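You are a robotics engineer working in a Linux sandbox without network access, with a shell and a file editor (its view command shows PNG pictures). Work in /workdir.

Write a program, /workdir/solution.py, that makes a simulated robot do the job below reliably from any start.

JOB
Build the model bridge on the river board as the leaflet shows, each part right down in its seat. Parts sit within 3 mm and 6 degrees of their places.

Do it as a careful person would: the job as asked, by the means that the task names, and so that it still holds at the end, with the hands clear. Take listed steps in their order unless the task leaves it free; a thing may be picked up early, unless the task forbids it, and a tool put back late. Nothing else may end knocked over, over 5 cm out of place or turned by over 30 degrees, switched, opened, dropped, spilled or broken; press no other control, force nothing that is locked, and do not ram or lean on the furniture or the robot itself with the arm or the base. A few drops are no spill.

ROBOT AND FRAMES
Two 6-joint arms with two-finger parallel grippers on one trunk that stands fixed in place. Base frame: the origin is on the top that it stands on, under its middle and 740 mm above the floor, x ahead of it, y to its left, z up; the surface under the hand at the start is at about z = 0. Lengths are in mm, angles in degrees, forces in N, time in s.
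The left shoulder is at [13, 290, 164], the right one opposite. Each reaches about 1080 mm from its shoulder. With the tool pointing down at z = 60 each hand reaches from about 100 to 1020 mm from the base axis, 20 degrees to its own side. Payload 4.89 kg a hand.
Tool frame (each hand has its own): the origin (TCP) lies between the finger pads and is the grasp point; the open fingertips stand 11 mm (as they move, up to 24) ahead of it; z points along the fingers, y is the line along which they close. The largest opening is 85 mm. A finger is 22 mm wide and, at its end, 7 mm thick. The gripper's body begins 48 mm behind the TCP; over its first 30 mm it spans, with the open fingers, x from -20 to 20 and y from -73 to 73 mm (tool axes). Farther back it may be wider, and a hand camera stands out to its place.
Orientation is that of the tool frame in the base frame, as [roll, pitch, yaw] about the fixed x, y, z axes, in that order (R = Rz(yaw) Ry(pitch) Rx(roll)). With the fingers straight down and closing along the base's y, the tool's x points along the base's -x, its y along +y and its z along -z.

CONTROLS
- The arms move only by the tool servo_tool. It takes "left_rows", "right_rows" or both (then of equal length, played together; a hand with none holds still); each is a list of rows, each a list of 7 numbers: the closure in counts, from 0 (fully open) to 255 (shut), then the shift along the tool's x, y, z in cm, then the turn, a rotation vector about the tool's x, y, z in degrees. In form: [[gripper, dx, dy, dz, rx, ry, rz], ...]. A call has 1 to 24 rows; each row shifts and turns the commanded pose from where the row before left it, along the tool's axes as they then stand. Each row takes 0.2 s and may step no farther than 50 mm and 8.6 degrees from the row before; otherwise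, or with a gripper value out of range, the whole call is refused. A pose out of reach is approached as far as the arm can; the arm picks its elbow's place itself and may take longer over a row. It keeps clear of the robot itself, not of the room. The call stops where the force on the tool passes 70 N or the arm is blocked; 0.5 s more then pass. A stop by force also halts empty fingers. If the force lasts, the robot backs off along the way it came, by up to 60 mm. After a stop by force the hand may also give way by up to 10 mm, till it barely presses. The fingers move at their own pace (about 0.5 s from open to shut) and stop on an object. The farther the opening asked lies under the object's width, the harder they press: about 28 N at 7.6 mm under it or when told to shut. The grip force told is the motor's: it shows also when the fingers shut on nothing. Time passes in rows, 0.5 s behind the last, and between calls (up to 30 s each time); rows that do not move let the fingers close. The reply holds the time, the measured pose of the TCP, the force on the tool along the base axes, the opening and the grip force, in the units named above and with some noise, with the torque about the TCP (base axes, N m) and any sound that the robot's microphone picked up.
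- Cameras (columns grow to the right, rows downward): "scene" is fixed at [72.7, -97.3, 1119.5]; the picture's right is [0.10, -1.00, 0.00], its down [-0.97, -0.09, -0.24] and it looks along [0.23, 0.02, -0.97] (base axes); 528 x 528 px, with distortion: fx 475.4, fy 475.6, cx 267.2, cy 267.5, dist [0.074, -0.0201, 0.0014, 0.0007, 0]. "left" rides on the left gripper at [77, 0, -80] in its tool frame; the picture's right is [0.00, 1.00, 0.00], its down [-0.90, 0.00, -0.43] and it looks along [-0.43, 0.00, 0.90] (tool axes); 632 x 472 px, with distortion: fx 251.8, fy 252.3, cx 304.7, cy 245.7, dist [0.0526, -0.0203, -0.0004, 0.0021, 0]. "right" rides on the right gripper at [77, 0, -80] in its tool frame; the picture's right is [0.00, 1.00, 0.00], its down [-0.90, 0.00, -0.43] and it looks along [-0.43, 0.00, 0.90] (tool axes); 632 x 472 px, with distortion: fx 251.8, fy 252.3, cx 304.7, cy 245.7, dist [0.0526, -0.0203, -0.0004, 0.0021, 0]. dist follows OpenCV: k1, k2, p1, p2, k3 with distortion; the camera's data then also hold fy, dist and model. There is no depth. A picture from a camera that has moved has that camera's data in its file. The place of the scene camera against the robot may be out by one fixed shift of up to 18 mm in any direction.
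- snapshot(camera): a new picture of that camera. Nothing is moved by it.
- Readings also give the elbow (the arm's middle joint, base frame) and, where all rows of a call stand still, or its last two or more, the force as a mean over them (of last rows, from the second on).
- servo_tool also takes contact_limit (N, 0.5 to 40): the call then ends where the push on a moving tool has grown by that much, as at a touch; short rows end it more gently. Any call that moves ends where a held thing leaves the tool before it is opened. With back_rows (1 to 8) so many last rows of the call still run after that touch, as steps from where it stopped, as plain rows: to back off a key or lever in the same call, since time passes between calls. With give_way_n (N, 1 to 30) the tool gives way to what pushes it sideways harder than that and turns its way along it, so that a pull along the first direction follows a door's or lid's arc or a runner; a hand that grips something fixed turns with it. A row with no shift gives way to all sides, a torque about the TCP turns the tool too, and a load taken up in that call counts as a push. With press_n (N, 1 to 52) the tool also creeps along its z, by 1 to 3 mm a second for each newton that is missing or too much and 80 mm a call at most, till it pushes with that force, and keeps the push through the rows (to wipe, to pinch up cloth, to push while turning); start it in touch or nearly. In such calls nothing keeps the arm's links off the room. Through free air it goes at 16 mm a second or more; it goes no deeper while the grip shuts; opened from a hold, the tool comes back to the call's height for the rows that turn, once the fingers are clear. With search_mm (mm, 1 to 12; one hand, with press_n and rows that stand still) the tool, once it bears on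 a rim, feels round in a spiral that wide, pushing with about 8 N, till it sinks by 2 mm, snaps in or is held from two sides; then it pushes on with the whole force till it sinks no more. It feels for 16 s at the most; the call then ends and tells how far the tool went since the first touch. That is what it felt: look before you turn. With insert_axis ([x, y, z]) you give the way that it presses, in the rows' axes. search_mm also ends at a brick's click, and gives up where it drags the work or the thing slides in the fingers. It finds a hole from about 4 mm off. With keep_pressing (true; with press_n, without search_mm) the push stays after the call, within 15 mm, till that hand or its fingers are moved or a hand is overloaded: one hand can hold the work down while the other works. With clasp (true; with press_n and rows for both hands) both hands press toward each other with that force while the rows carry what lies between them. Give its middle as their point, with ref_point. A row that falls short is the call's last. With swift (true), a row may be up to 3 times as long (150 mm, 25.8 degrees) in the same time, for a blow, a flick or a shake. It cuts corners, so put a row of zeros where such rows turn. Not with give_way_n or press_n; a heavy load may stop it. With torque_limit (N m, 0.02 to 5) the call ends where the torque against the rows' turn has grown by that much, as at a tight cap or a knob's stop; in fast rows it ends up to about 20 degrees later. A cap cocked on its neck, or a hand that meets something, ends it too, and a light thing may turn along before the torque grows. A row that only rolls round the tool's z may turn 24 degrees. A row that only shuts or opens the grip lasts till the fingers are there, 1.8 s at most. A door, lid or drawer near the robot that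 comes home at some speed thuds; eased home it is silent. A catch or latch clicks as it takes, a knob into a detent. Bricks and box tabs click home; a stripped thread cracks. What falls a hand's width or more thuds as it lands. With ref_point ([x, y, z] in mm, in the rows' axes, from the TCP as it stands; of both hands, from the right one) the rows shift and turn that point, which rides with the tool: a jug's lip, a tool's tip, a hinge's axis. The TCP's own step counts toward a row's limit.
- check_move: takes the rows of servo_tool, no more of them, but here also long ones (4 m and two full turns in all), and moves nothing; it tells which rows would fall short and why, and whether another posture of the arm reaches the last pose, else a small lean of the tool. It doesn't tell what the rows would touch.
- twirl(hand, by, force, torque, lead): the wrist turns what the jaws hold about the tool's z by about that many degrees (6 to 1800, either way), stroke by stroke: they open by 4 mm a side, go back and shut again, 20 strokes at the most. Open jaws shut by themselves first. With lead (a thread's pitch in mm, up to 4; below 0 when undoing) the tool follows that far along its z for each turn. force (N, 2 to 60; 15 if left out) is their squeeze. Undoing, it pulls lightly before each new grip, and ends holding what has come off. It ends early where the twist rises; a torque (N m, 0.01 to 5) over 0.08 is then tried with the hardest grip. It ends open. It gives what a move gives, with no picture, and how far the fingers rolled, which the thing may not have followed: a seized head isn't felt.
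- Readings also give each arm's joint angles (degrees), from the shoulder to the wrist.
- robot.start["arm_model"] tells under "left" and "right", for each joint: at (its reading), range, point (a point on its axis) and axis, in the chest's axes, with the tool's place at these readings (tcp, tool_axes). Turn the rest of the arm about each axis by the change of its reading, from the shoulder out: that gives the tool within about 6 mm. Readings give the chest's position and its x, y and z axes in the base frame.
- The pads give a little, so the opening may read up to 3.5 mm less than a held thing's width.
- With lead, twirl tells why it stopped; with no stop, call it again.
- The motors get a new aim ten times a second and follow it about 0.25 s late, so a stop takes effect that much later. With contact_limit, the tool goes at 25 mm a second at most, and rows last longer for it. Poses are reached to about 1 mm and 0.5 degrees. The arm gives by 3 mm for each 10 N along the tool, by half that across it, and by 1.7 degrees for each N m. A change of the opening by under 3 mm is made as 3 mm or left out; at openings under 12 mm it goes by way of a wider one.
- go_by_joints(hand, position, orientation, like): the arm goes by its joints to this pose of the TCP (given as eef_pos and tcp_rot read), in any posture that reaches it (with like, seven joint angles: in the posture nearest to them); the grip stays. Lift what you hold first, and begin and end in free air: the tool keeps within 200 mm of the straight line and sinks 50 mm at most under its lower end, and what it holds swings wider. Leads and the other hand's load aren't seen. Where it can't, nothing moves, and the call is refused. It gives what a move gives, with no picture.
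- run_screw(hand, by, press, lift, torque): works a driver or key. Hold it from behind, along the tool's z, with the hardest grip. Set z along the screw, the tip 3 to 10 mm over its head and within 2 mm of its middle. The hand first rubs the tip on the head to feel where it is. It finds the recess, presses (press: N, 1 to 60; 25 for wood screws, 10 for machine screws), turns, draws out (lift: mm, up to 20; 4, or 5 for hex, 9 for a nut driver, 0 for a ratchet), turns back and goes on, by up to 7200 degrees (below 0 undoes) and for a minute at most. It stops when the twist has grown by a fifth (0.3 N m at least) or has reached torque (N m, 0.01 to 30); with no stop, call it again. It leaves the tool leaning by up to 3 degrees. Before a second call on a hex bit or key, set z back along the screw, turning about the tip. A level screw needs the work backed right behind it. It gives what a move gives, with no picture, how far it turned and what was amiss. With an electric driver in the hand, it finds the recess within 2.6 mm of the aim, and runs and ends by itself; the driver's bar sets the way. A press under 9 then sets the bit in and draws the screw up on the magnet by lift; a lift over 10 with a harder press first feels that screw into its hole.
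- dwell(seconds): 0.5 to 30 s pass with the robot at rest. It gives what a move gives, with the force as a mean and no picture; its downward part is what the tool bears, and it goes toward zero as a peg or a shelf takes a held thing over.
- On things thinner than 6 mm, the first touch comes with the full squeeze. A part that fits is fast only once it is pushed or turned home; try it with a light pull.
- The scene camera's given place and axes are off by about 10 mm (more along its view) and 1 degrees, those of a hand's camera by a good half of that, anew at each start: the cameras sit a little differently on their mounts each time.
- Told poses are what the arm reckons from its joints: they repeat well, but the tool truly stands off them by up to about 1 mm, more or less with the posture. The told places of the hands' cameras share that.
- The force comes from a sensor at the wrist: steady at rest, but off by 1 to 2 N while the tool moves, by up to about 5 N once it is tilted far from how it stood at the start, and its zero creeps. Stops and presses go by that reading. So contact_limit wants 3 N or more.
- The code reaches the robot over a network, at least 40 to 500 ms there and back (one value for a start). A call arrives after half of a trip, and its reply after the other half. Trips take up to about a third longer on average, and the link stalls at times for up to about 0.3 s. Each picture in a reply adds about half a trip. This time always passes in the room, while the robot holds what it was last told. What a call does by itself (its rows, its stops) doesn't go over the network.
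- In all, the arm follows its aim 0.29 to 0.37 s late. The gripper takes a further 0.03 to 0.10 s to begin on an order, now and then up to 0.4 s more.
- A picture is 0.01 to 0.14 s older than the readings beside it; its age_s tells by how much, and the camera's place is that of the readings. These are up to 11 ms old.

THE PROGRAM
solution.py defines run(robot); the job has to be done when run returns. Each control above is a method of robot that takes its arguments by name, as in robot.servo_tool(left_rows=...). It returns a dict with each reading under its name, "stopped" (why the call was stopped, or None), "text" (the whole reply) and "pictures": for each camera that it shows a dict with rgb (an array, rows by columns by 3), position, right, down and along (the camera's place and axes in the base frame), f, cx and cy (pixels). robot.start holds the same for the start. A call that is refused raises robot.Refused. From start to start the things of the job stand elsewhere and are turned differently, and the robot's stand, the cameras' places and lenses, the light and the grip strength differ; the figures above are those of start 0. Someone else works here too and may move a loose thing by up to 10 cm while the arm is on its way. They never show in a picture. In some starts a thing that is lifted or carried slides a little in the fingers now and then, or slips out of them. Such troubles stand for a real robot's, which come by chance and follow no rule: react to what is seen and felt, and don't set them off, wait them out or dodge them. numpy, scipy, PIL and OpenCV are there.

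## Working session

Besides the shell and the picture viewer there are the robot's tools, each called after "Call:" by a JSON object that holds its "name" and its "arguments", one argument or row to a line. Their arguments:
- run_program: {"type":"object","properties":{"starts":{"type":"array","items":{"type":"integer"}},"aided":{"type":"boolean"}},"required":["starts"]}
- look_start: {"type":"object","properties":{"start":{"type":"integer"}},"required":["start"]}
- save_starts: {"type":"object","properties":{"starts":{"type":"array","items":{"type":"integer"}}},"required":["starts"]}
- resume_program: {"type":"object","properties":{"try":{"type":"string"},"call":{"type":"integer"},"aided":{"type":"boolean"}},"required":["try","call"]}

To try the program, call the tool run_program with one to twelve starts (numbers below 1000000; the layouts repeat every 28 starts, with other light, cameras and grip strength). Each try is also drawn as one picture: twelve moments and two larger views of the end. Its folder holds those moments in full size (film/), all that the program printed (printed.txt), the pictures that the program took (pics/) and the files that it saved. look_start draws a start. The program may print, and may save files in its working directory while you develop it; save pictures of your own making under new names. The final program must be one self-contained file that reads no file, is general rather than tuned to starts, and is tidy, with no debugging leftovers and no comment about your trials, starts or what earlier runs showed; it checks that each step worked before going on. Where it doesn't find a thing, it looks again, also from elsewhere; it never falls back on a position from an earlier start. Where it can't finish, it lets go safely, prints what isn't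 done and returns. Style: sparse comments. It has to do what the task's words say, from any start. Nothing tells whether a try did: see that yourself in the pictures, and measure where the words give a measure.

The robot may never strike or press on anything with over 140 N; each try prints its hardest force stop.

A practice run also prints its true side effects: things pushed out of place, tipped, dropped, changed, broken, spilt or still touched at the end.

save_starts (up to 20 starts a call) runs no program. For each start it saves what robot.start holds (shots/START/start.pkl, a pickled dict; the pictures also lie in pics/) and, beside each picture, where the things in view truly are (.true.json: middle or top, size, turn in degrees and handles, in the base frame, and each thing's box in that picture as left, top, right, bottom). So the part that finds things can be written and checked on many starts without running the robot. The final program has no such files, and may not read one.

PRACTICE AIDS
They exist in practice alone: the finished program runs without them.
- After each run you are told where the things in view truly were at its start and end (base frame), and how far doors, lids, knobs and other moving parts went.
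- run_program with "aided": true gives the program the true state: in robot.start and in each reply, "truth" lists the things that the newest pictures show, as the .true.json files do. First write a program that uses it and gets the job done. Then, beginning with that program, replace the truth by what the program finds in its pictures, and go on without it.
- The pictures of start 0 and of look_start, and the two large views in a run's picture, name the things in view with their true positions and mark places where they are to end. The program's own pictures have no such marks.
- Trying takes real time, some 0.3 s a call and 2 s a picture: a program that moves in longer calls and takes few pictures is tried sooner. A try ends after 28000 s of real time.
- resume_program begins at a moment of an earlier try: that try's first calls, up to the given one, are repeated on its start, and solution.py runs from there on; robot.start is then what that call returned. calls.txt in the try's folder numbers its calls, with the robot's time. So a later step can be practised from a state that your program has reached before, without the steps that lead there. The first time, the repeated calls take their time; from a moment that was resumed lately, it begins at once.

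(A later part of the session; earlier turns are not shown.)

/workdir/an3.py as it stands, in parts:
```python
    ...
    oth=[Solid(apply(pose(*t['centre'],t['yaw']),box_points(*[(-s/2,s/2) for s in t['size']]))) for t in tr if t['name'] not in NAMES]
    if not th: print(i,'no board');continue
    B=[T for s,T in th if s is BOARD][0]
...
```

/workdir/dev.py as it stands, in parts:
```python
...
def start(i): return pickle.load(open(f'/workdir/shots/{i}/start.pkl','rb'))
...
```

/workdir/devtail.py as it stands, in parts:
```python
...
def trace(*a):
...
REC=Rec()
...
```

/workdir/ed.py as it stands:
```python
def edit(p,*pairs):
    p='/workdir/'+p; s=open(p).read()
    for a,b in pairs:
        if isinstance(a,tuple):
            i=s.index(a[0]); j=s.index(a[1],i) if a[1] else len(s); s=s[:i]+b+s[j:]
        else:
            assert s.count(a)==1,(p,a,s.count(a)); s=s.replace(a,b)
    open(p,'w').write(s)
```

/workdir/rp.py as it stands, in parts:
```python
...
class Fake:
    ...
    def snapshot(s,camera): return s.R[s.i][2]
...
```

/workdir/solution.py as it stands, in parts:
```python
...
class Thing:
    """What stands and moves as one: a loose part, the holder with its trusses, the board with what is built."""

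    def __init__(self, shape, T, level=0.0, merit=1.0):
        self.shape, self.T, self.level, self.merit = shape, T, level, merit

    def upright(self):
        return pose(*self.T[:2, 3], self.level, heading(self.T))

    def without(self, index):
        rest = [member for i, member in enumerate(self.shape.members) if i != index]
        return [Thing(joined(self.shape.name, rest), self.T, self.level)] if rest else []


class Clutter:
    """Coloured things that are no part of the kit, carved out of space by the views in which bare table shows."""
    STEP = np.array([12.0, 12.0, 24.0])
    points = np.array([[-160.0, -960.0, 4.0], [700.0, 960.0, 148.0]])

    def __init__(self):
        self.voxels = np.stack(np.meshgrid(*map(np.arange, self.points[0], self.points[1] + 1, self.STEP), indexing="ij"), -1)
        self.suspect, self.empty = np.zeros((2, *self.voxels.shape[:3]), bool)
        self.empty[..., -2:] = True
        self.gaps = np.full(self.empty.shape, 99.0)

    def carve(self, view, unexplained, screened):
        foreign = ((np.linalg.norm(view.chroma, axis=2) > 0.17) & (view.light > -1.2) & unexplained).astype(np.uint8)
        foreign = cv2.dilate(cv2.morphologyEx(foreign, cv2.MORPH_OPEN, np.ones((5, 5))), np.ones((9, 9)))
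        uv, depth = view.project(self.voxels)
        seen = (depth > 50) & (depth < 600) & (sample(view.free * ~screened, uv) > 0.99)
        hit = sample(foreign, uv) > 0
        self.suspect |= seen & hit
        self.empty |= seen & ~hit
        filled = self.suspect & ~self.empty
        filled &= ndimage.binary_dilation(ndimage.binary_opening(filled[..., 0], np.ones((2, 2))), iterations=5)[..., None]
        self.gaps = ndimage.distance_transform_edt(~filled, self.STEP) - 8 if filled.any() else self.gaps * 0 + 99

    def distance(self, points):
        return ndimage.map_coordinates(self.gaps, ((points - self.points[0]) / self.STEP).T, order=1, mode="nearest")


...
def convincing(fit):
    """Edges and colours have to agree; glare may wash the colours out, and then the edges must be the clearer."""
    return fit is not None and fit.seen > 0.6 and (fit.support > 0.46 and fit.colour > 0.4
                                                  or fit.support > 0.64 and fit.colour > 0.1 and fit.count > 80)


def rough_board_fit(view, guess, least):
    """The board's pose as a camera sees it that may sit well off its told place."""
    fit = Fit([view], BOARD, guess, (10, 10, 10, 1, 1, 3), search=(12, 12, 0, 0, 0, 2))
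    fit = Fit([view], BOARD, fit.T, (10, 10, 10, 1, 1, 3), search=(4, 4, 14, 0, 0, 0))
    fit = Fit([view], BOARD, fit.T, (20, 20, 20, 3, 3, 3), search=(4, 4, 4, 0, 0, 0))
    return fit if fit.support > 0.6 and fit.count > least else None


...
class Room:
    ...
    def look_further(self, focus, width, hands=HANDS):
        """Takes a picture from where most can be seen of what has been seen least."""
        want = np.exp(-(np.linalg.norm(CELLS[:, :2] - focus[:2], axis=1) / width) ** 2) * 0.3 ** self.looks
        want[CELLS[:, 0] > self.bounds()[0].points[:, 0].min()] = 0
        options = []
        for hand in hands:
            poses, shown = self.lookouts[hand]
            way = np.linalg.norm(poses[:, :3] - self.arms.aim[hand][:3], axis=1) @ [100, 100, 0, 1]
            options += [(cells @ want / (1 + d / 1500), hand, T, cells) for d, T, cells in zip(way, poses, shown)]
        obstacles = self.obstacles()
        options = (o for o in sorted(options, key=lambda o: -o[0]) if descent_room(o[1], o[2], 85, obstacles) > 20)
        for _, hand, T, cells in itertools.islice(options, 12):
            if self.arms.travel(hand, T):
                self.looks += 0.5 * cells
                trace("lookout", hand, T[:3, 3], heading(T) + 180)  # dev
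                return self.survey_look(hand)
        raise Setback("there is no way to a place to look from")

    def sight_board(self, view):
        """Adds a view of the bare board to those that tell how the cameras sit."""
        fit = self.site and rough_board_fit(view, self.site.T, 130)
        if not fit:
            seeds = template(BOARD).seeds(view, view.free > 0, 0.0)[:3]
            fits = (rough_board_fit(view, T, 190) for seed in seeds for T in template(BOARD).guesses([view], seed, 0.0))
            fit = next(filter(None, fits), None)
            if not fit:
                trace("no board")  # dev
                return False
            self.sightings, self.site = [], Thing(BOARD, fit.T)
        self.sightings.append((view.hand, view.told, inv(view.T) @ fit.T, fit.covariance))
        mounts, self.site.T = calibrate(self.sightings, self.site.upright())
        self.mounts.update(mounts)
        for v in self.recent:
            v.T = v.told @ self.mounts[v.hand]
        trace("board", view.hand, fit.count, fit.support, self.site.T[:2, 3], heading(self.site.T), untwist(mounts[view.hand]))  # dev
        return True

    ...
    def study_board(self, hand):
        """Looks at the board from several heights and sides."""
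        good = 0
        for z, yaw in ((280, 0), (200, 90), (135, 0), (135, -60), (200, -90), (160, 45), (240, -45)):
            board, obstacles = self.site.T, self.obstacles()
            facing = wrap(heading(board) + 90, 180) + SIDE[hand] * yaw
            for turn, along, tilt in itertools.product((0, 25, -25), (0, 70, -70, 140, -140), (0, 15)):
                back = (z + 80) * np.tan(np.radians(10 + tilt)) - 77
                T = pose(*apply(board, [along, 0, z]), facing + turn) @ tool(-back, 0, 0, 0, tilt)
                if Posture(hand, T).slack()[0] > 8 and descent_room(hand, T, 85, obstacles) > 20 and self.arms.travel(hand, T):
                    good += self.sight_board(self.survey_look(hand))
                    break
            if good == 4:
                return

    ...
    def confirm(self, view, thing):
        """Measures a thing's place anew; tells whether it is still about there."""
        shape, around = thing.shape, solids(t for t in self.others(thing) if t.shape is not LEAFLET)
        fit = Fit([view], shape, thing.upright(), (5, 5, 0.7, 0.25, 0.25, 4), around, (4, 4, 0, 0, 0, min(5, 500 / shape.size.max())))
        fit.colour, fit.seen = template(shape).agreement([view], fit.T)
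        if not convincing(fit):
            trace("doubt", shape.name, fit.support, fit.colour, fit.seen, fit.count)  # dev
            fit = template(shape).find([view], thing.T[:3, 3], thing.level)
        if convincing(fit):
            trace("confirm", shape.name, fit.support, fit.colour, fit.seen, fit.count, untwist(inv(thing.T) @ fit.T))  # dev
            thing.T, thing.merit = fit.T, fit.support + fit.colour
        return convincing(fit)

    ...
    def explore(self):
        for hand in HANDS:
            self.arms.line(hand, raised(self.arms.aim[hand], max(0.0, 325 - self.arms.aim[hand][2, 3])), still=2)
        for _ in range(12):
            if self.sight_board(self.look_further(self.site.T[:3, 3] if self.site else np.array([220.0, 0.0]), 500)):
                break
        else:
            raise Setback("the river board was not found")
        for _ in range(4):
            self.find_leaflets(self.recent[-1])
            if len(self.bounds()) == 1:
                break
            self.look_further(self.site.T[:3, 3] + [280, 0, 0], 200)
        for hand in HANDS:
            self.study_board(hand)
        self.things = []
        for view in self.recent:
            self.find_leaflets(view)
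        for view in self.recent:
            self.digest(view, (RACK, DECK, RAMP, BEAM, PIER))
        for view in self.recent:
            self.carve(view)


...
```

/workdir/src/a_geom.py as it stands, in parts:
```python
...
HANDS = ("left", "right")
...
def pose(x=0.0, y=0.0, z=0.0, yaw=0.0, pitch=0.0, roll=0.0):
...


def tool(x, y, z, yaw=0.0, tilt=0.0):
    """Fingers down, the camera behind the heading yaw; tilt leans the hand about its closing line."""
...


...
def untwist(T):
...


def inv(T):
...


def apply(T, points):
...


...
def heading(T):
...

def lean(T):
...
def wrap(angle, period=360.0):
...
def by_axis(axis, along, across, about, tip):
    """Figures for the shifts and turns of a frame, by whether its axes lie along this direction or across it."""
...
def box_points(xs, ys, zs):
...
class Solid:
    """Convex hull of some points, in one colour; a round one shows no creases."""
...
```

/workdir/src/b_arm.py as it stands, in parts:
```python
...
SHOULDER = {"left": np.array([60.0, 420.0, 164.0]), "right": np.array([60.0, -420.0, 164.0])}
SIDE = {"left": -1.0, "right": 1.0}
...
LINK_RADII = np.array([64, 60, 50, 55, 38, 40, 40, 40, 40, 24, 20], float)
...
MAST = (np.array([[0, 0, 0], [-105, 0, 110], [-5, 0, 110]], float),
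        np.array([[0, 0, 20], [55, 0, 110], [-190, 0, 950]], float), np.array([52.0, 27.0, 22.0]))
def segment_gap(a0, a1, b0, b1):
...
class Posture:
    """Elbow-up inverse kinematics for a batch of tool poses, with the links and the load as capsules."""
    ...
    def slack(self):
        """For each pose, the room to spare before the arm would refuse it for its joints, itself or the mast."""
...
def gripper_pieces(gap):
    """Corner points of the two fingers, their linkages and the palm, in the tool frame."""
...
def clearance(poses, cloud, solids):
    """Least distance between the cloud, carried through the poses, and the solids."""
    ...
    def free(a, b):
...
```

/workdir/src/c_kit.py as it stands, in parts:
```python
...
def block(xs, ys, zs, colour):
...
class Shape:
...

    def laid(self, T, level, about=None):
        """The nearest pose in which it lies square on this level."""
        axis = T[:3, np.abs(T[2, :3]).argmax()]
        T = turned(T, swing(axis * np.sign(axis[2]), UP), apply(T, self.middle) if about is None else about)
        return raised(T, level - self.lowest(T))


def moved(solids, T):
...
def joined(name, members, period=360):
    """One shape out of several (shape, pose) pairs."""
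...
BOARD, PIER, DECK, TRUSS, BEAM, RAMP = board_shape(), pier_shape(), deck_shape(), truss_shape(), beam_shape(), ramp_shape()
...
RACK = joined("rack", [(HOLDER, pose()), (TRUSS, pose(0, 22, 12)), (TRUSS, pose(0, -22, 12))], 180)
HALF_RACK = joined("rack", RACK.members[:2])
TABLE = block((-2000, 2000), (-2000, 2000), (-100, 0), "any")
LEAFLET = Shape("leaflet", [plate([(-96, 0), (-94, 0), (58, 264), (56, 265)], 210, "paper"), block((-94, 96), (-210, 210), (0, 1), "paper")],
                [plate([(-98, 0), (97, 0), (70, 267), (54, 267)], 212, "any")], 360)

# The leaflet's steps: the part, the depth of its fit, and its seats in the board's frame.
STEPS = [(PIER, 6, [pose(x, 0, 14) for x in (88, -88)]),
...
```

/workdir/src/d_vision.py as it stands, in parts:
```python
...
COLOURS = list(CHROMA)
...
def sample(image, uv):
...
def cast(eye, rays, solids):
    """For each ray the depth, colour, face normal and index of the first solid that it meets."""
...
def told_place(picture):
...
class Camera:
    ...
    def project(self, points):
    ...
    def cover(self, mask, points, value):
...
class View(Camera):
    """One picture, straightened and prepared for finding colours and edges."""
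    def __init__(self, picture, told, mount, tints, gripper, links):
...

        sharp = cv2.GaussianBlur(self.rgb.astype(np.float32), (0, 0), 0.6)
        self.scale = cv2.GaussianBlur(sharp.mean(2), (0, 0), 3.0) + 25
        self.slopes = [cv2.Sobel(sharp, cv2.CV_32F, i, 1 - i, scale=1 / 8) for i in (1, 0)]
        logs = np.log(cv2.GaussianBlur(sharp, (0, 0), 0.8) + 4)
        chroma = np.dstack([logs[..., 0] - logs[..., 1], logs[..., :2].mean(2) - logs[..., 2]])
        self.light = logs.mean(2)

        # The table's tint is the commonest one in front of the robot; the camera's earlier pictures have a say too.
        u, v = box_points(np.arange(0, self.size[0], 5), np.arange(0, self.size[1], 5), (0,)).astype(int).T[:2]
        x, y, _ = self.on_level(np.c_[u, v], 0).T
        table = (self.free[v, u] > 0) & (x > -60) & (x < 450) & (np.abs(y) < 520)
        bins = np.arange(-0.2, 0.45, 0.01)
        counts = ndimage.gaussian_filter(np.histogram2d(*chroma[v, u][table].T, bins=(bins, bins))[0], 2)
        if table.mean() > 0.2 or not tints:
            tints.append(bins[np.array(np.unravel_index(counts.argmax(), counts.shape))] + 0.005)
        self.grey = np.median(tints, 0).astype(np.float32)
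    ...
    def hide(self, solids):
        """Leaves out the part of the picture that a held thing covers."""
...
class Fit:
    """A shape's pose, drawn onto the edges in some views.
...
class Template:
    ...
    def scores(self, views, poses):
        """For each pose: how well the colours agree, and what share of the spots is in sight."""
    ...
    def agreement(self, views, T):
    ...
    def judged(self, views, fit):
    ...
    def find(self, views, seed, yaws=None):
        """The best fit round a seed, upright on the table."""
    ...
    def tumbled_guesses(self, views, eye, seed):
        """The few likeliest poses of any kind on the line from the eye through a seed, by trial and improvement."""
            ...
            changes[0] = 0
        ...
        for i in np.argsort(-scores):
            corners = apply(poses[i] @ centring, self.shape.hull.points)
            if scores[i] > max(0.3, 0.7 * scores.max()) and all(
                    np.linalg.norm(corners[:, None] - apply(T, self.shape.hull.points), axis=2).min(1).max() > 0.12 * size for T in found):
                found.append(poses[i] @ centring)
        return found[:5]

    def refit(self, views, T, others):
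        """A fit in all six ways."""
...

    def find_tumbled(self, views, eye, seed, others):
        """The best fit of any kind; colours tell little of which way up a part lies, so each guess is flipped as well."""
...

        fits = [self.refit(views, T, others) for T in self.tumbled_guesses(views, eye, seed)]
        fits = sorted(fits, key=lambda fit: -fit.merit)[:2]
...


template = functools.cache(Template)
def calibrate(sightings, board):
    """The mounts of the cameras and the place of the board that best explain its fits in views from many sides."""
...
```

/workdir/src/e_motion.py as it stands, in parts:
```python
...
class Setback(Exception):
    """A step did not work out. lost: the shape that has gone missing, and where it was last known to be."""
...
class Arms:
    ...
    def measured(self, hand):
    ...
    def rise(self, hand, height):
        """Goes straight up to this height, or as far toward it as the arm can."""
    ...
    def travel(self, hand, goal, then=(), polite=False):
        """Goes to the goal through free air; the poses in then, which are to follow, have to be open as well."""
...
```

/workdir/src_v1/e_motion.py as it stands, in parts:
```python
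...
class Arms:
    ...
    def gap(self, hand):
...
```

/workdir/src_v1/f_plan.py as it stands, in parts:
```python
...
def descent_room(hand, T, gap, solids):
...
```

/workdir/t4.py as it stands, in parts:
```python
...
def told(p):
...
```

```bash
cd /workdir && python - <<'EOF'
from ed import edit
edit('src/c_kit.py',
 ('HALF_RACK = joined("rack", RACK.members[:2])\n',''),
 (("# The leaflet's steps",None),'''# The leaflet's steps in their order: the seats in the board's frame, how deep they are, and which part forms them.
SEATS = {PIER: [pose(x, 0, 14) for x in (88, -88)],
         DECK: [pose(0, 0, 48)],
         TRUSS: [pose(0, y, 53) for y in (22, -22)],
         BEAM: [pose(x, 0, 112) for x in (0, 42, -42)],
         RAMP: [pose(160, 0, 14, 180), pose(-160, 0, 14)]}
DEPTHS = {PIER: 6, DECK: 12, TRUSS: 9, BEAM: 13, RAMP: 6}
BEARERS = {DECK: PIER, TRUSS: DECK, BEAM: TRUSS}
'''),
 ('''    def laid(self, T, level, about=None):''','''    def apart(self, A, B):
        """How far a corner has to go from one pose to the other."""
        twins = [apply(B @ pose(yaw=turn), self.hull.points) for turn in range(0, 360, self.period)]
        return np.linalg.norm(twins - apply(A, self.hull.points), axis=2).max(1).min()

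    def laid(self, T, level):'''),
 ("apply(T, self.middle) if about is None else about)","apply(T, self.middle))"))
edit('src/d_vision.py',
 ('def find_tumbled(self, views, eye, seed, others):','def find_tumbled(self, views, guesses, others):'),
 ('for T in self.tumbled_guesses(views, eye, seed)]','for T in guesses]'),
 ('''            corners = apply(poses[i] @ centring, self.shape.hull.points)
            if scores[i] > max(0.3, 0.7 * scores.max()) and all(
                    np.linalg.norm(corners[:, None] - apply(T, self.shape.hull.points), axis=2).min(1).max() > 0.12 * size for T in found):
''','''            if scores[i] > max(0.3, 0.7 * scores.max()) and all(self.shape.apart(poses[i] @ centring, T) > 0.12 * size for T in found):
'''))
EOF
cat > src/g_room.py <<'EOF'
# ---------------------------------------------------------------- knowing the room

CELLS = box_points(np.arange(-160, 681, 40), np.arange(-960, 961, 40), (0,))
SIGHT = 520.0


class Thing:
    """What stands and moves as one: a loose part, the holder with its trusses, the board with what is built.

    level: the height that it lies square on; with None it is propped up, and views are those that showed how."""

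    def __init__(self, shape, T, level=0.0, views=()):
        self.shape, self.T, self.level, self.views = shape, T, level, list(views)

    def resting(self):
        return self.shape.laid(self.T, self.level)


class Part:
    """One member of a thing."""

    def __init__(self, thing, index=0):
        self.thing, self.index, self.shape = thing, index, thing.shape.members[index][0]

    @property
    def T(self):
        return self.thing.T @ self.thing.shape.members[self.index][1]

    @property
    def middle(self):
        return apply(self.T, self.shape.middle)


class Clutter:
    """Coloured things that are no part of the kit, carved out of space by the views in which bare table shows."""
    STEP = np.array([12.0, 12.0, 24.0])
    points = np.array([[-160.0, -960.0, 4.0], [700.0, 960.0, 148.0]])

    def __init__(self):
        self.voxels = np.stack(np.meshgrid(*map(np.arange, self.points[0], self.points[1] + 1, self.STEP), indexing="ij"), -1)
        self.suspect, self.empty = np.zeros((2, *self.voxels.shape[:3]), bool)
        self.empty[..., -2:] = True
        self.gaps = np.full(self.empty.shape, 99.0)

    def carve(self, view, unexplained, screened):
        foreign = ((np.linalg.norm(view.chroma, axis=2) > 0.17) & (view.light > -1.2) & unexplained).astype(np.uint8)
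        foreign = cv2.dilate(cv2.morphologyEx(foreign, cv2.MORPH_OPEN, np.ones((5, 5))), np.ones((9, 9)))
        uv, depth = view.project(self.voxels)
        seen = (depth > 50) & (depth < 600) & (sample(view.free * ~screened, uv) > 0.99)
        hit = sample(foreign, uv) > 0
        self.suspect |= seen & hit
        self.empty |= seen & ~hit
        filled = self.suspect & ~self.empty
        filled &= ndimage.binary_dilation(ndimage.binary_opening(filled[..., 0], np.ones((2, 2))), iterations=5)[..., None]
        self.gaps = ndimage.distance_transform_edt(~filled, self.STEP) - 8 if filled.any() else self.gaps * 0 + 99

    def distance(self, points):
        inside = np.clip(points, *self.points)
        gaps = ndimage.map_coordinates(self.gaps, np.moveaxis((inside - self.points[0]) / self.STEP, -1, 0), order=1, mode="nearest")
        return gaps + np.linalg.norm(points - inside, axis=-1)


def bodies(things):
    return [body for thing in things for body in moved(thing.shape.bodies, thing.T)]


def solids(things):
    return [solid for thing in things for solid in moved(thing.shape.solids, thing.T)]


def outline(view, pieces):
    mask = np.zeros(view.free.shape, np.uint8)
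    for piece in pieces:
        view.cover(mask, piece.points, 1)
    return cv2.dilate(mask, np.ones((7, 7))) > 0


def convincing(fit, support=0.46):
    """Edges and colours have to agree; glare may wash the colours out, and then the edges must be the clearer."""
    return (fit is not None and fit.seen > 0.6 and fit.colour > 0.1 and fit.support > support
            and fit.support + 0.5 * min(fit.colour, 0.65) > 0.68)


def rough_board_fit(view, guess, least):
    """The board's pose as a camera sees it that may sit well off its told place."""
    fit = Fit([view], BOARD, guess, (10, 10, 10, 1, 1, 3), search=(12, 12, 0, 0, 0, 2))
    fit = Fit([view], BOARD, fit.T, (10, 10, 10, 1, 1, 3), search=(4, 4, 14, 0, 0, 0))
    fit = Fit([view], BOARD, fit.T, (20, 20, 20, 3, 3, 3), search=(4, 4, 4, 0, 0, 0))
    return fit if fit.support > 0.6 and fit.count > least else None


def lookouts(hand, camera):
    """High poses of a hand that don't swing the shoulder out ahead, and which cells of the table each of them shows."""
    poses = np.array([tool(x, -SIDE[hand] * y, 325, yaw, tilt) for x, y, yaw, tilt in itertools.product(
        (0, 130, 260, 390), range(0, 781, 130), range(-120, 181, 60), (0, 20))])
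    posture = Posture(hand, poses)
    good, shown = (posture.slack() > 10) & (-SIDE[hand] * posture.pan < 70), []
    for T, a, b in zip(poses[good] @ camera, posture.a[good], posture.b[good]):
        x, y, z = apply(inv(T), CELLS).T
        seen = (np.abs(x) < 1.05 * z) & (y > -0.85 * z) & (y < np.maximum(0.15 * z, np.abs(x) - 0.3 * z))
        seen &= np.sqrt(x * x + y * y + z * z) < SIGHT
        gaps = segment_gap(T[:3, 3], CELLS[seen, None], np.r_[a[:5], MAST[0]], np.r_[b[:5], MAST[1]])
        seen[seen] = (gaps > np.r_[LINK_RADII[:5], MAST[2]] + 20).all(1)
        shown.append(seen)
    return poses[good], np.array(shown, np.float32)


class Room:
    """What is known to stand where."""

    def __init__(self):
        self.site, self.built, self.things, self.rack = None, [], [], RACK
        self.clutter, self.ground = Clutter(), []

    def everything(self):
        return self.things + [self.site] * (self.site is not None)

    def others(self, thing):
        return [t for t in self.everything() if t is not thing]

    def leaflets(self):
        return [t for t in self.things if t.shape is LEAFLET]

    def parts(self, *shapes):
        return [Part(t, i) for t in self.things for i, (member, _) in enumerate(t.shape.members) if member in shapes]

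    def open_seats(self, shape):
        return [seat for seat in SEATS[shape] if not any(seat is T for _, T in self.built)]

    def missing(self, *shapes):
        return any(len(self.parts(shape)) < len(self.open_seats(shape)) for shape in shapes)

    def back(self):
        """Where the wall behind the leaflet begins, if that has been found."""
        return min((t.T[0, 3] + 115 for t in self.leaflets() if abs(t.T[1, 3] - self.site.T[1, 3]) < 350), default=None)

    def obstacles(self, but=None):
        """Solids to keep clear of, but for one part; until the leaflet is found, all the space where it might stand."""
        x, back = self.site.T[0, 3] if self.site else 0.0, self.back()
        walls = [(back, 2000)] if back else [(max(570, x + 330), 2000), (max(350, x + 130), 270)]
        found = [TABLE] + [block((near, 2000), (-2000, 2000), (0, height), "any") for near, height in walls]
        for thing in self.everything():
            for i, (member, T) in enumerate(thing.shape.members):
                if not but or (thing, i) != (but.thing, but.index):
                    found += moved(member.bodies, thing.T @ T)
        return found

    def add(self, thing):
        self.things.append(thing)
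        self.ground += list(apply(thing.T, thing.shape.hull.points))

    def remove(self, part):
        self.things.remove(part.thing)
        rest = [member for i, member in enumerate(part.thing.shape.members) if i != part.index]
        if rest:
            self.rack = joined("rack", rest)
            self.add(Thing(self.rack, part.thing.T))

    def set_built(self, built):
        self.built, self.site.shape = built, joined("bridge", [(BOARD, pose())] + built, 360)


class Scout:
    """Looks round with the hand cameras and keeps the knowledge of the room up to date."""

    def __init__(self, robot, room, arms):
        self.robot, self.room, self.arms = robot, room, arms
        self.told = {h: inv(arms.measured(h)) @ told_place(robot.start["pictures"][h]) for h in HANDS}
        self.mounts, self.tints = {h: np.eye(4) for h in HANDS}, {h: [] for h in HANDS}
        self.lookouts = {h: lookouts(h, self.told[h]) for h in HANDS}
        self.looks, self.sightings, self.recent = np.zeros(len(CELLS)), [], []

    def hands(self):
        """The hands of which it is known how their cameras sit."""
        return [h for h in HANDS if sum(sighting[0] == h for sighting in self.sightings) >= 3]

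    def look(self, hand):
        picture = self.robot.snapshot(camera=hand)["pictures"][hand]
        T, links = self.arms.measured(hand), list(zip(*MAST))
        for h in HANDS:
            posture = Posture(h, self.arms.measured(h))
            links += list(zip(posture.a[0], posture.b[0], LINK_RADII))[:5 if h == hand else None]
        gripper = [Solid(apply(T, piece)) for piece in gripper_pieces(self.arms.gap(hand))]
        view = View(picture, T @ self.told[hand], self.mounts[hand], self.tints[hand], gripper, links)
        view.hand, view.tool = hand, T
        REC.view(view)  # dev
        return view

    def survey_look(self, hand):
        view = self.look(hand)
        self.recent = self.recent[-13:] + [view]
        uv, depth = view.project(CELLS)
        rays = CELLS - view.T[:3, 3]
        clear = cast(view.T[:3, 3], rays, bodies(t for t in self.room.everything() if t.shape.size[2] > 60))[0] > 0.97
        inside = sample(cv2.erode(view.free, np.ones((41, 41)), borderValue=0), uv) > 0.99
        self.looks += inside & clear & (depth > 0) & (np.linalg.norm(rays, axis=1) < SIGHT)
        return view

    def look_further(self, focus, width):
        """Takes a picture from where most can be seen of what has been seen least."""
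        want = np.exp(-(np.linalg.norm(CELLS[:, :2] - focus[:2], axis=1) / width) ** 2) * 0.3 ** self.looks
        want[CELLS[:, 0] > (self.room.back() or 570)] = 0
        options = []
        for hand in HANDS:
            poses, shown = self.lookouts[hand]
            way = np.linalg.norm(poses[:, :3] - self.arms.aim[hand][:3], axis=1) @ [100, 100, 0, 1]
            options += [(cells @ want / (1 + d / 1500), hand, T, cells) for d, T, cells in zip(way, poses, shown)]
        obstacles = self.room.obstacles()
        options = (o for o in sorted(options, key=lambda o: -o[0]) if descent_room(o[1], o[2], 85, obstacles) > 20)
        for _, hand, T, cells in itertools.islice(options, 12):
            self.looks += 0.5 * cells
            if self.arms.travel(hand, T):
                trace("lookout", hand, T[:3, 3], heading(T) + 180)  # dev
                return self.survey_look(hand)
        raise Setback("there is no way to a place to look from")

    def look_at(self, hand, places, z, yaw):
        """A picture of one of these places from about this height and heading, if the hand can get there."""
        obstacles = self.room.obstacles()
        poses = (pose(*place[:2], z, yaw + turn) @ tool(77 - (z + 80) * np.tan(np.radians(10 + tilt)), 0, 0, 0, tilt)
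                 for turn, place, tilt in itertools.product((0, 25, -25), places, (0, 15)))
        poses = (T for T in poses if Posture(hand, T).slack()[0] > 8 and descent_room(hand, T, 85, obstacles) > 20)
        if any(self.arms.travel(hand, T) for T in itertools.islice(poses, 3)):
            return self.survey_look(hand)

    def looks_round(self, place, heights):
        """Pictures of a place from several sides, with the nearer hand first."""
        hands = sorted(self.hands(), key=lambda h: np.linalg.norm(place - SHOULDER[h]))
        for z, hand, turn in itertools.product(heights, hands, (0, 70, -70, 130, -130)):
            x, y, _ = place - SHOULDER[hand]
            view = self.look_at(hand, [place], z, np.degrees(np.arctan2(y, x)) + turn)
            if view:
                yield view

    def sight_board(self, view):
        """Adds a view of the bare board to those that tell how the cameras sit."""
        room = self.room
        fit = room.site and rough_board_fit(view, room.site.T, 130)
        if not fit:
            seeds = template(BOARD).seeds(view, view.free > 0)[:3]
            fits = (rough_board_fit(view, T, 190) for seed in seeds for T in template(BOARD).guesses([view], seed))
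            fit = next(filter(None, fits), None)
            if not fit:
                trace("no board")  # dev
                return False
            self.sightings, room.site = [], Thing(BOARD, fit.T)
        self.sightings.append((view.hand, view.told, inv(view.T) @ fit.T, fit.covariance))
        mounts, room.site.T = calibrate(self.sightings, room.site.resting())
        self.mounts.update(mounts)
        for v in self.recent:
            v.T = v.told @ self.mounts[v.hand]
        trace("board", view.hand, fit.count, fit.support, room.site.T[:2, 3], heading(room.site.T), untwist(mounts[view.hand]))  # dev
        return True

    def study_board(self, hand):
        """Looks at the board from several heights and sides."""
        good = 0
        for z, yaw in ((280, 0), (200, 90), (135, 0), (135, -60), (200, -90), (160, 45), (240, -45)):
            board = self.room.site.T
            places = apply(board, box_points((0, 70, -70, 140, -140), (0,), (0,)))
            view = good < 4 and self.look_at(hand, places, z, wrap(heading(board) + 90, 180) + SIDE[hand] * yaw)
            good += bool(view and self.sight_board(view))

    def unexplained(self, view, colour=None):
        """The part of a view that shows no known thing, or none of this colour."""
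        known = self.room.everything()
        pieces = [s for s in solids(known) if s.colour in (colour, "any")] + bodies(self.room.leaflets()) if colour else bodies(known)
        return ~outline(view, pieces) & (view.free > 0)

    def backdrop(self, thing=None):
        return solids(t for t in self.room.others(thing) if t.shape is not LEAFLET)

    def find_leaflets(self, view):
        for seed in template(LEAFLET).seeds(view, self.unexplained(view))[:3]:
            if not any(np.linalg.norm(seed[:2] - t.T[:2, 3]) < 230 for t in self.room.leaflets()):
                views = [v for v in self.recent if sample(v.free, v.project(seed[None])[0])[0] > 0.5][-5:] or [view]
                fit = template(LEAFLET).find(views, seed, np.arange(-15, 16, 5.0))
                if fit and fit.support > 0.45 and fit.colour > 0.3:
                    trace("leaflet", fit.T[:2, 3], fit.support, fit.colour, fit.seen)  # dev
                    self.room.things.append(Thing(LEAFLET, fit.T))

    def in_plain_sight(self, view, thing):
        points = apply(thing.T, (thing.shape.hull.points + thing.shape.middle) / 2)
        uv, depth = view.project(points)
        rays = points - view.T[:3, 3]
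        hidden = cast(view.T[:3, 3], rays, bodies(self.room.others(thing)))[0] < 1
        return ((sample(view.free, uv) > 0.5) & (depth > 30) & ~hidden).mean() > 0.7 and np.linalg.norm(rays[0]) < SIGHT

    def confirm(self, view, thing):
        """Measures a thing's place anew; tells whether it is still about there."""
        shape, around = thing.shape, self.backdrop(thing)
        if thing.level is None:
            fit = template(shape).refit(thing.views + [view], thing.T, around)
        else:
            up, turn = thing.T[2, :3], min(5, 500 / shape.size.max())
            fit = Fit([view], shape, thing.resting(), by_axis(up, 0.7, 5, 4, 0.25), around, by_axis(up, 0, 4, turn, 0))
        there = convincing(template(shape).judged([view], fit), 0.35)
        if not there and thing.level == 0 and lean(thing.T) < 10:
            trace("doubt", shape.name, fit.support, fit.colour, fit.seen, fit.count)  # dev
            fit = template(shape).find([view], thing.T[:3, 3])
            there = convincing(fit)
        if there:
            trace("confirm", shape.name, fit.support, fit.colour, fit.seen, fit.count, untwist(inv(thing.T) @ fit.T))  # dev
            thing.T = fit.T
        return there

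    def digest(self, view):
        """Drops the things that a view shows to be gone, and adds the upright ones that are new in it."""
        room = self.room
        for thing in list(room.things):
            if thing.shape is not LEAFLET and self.in_plain_sight(view, thing):
                colour = template(thing.shape).agreement([view], thing.T)[0]
                if colour < 0.3 and not self.confirm(view, thing) and colour < 0.15:
                    trace("gone", thing.shape.name, thing.T[:2, 3], colour)  # dev
                    room.things.remove(thing)
        racks = [room.rack] * (room.missing(TRUSS) and all(t.shape is not room.rack for t in room.things))
        for shape in racks + [shape for shape in (DECK, RAMP, BEAM, PIER) if room.open_seats(shape)]:
            for seed in template(shape).seeds(view, self.unexplained(view)):
                fit = template(shape).find([view], seed)
                if convincing(fit) and clearance(fit.T, shape.cloud, room.obstacles()) > -3:
                    trace("found", shape.name, fit.T[:2, 3], heading(fit.T), fit.support, fit.colour, fit.seen)  # dev
                    room.add(Thing(shape, fit.T))

    def carve(self, view):
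        self.room.clutter.carve(view, self.unexplained(view), outline(view, bodies(self.room.leaflets())))

    def take_in(self, view):
        self.digest(view)
        self.carve(view)

    def explore(self):
        """Finds the board, learns from it how the cameras sit, and looks round for the parts."""
        room = self.room
        for hand in HANDS:
            self.arms.rise(hand, 325)
        if not any(self.sight_board(self.look_further(np.array([220.0, 0.0]), 500)) for _ in range(12)):
            raise Setback("the river board was not found")
        for _ in range(4):
            self.find_leaflets(self.recent[-1])
            if not room.back():
                self.look_further(room.site.T[:3, 3] + [280, 0, 0], 200)
        for hand in HANDS:
            self.study_board(hand)
        if not self.hands():
            raise Setback("the river board was not seen well enough")
        room.things = []
        for action, view in itertools.product((self.find_leaflets, self.digest, self.carve), self.recent):
            action(view)
        for _ in range(10):
            if room.missing(*SEATS):
                view = self.look_further(room.site.T[:3, 3], 450)
                self.find_leaflets(view)
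                self.take_in(view)

    def examine(self, shape, view, seed):
        """Looks closely at a patch of colour; if it is a part of this shape, whichever way up, that is added."""
        room, views = self.room, [view, *itertools.islice(self.looks_round(seed, (180, 250)), 3)]
        guesses = template(shape).tumbled_guesses(views, view.T[:3, 3], seed)
        guesses += [T for T in room.site.T @ np.array(room.open_seats(shape)) if np.linalg.norm((T[:3, 3] - seed)[:2]) < 120]
        fit = template(shape).find_tumbled(views, guesses, self.backdrop())
        if fit: trace("examined", shape.name, seed, len(views), fit.support, fit.colour, fit.seen, untwist(fit.T))  # dev
        if convincing(fit) and all(np.linalg.norm(apply(fit.T, shape.middle) - part.middle) > 12 for part in room.parts(shape)):
            level = next((z for z in (0.0, BOARD.size[2]) if shape.apart(fit.T, shape.laid(fit.T, z)) < 3), None)
            room.add(Thing(shape, fit.T, level, views[1:] if level is None else ()))

    def hunt(self, shape, place):
        """Looks for missing parts of a shape, first closely round a place and then ever more widely."""
        self.looks[:], tried = 0, []
        wider = (self.look_further(place, width) for width in (150, 200, 300, 300, 450, 450, 450, 600))
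        for view in itertools.chain(itertools.islice(self.looks_round(place, (260,)), 2), wider):
            self.digest(view)
            colours = [COLOURS[template(shape).main]] + ["wood"] * (shape in (DECK, RAMP))
            seeds = [seed for colour in colours for seed in template(shape).seeds(view, self.unexplained(view, colour), colour)]
            seeds = (seed for seed in sorted(seeds, key=lambda seed: np.linalg.norm(seed - place))
                     if all(np.linalg.norm(seed - old) > 35 for old in tried))
            for seed in itertools.islice(seeds, 2):
                if self.room.missing(shape):
                    tried.append(seed)
                    self.examine(shape, view, seed)
            if not self.room.missing(shape):
                return

    def find_board_again(self, hand):
        """Looks from higher up for the board, which has been moved."""
        site, load = self.room.site, self.arms.load[hand]
        self.arms.rise(hand, 300)
        view = self.look(hand)
        if load:
            view.hide(moved(load.shape.solids, view.tool @ load.T))
        fit = template(site.shape).find([view], site.T[:3, 3], heading(site.T) + np.arange(-45, 46, 5.0))
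        if fit and fit.support > 0.5:
            site.T = fit.T
EOF
```

```text
(no output)
```

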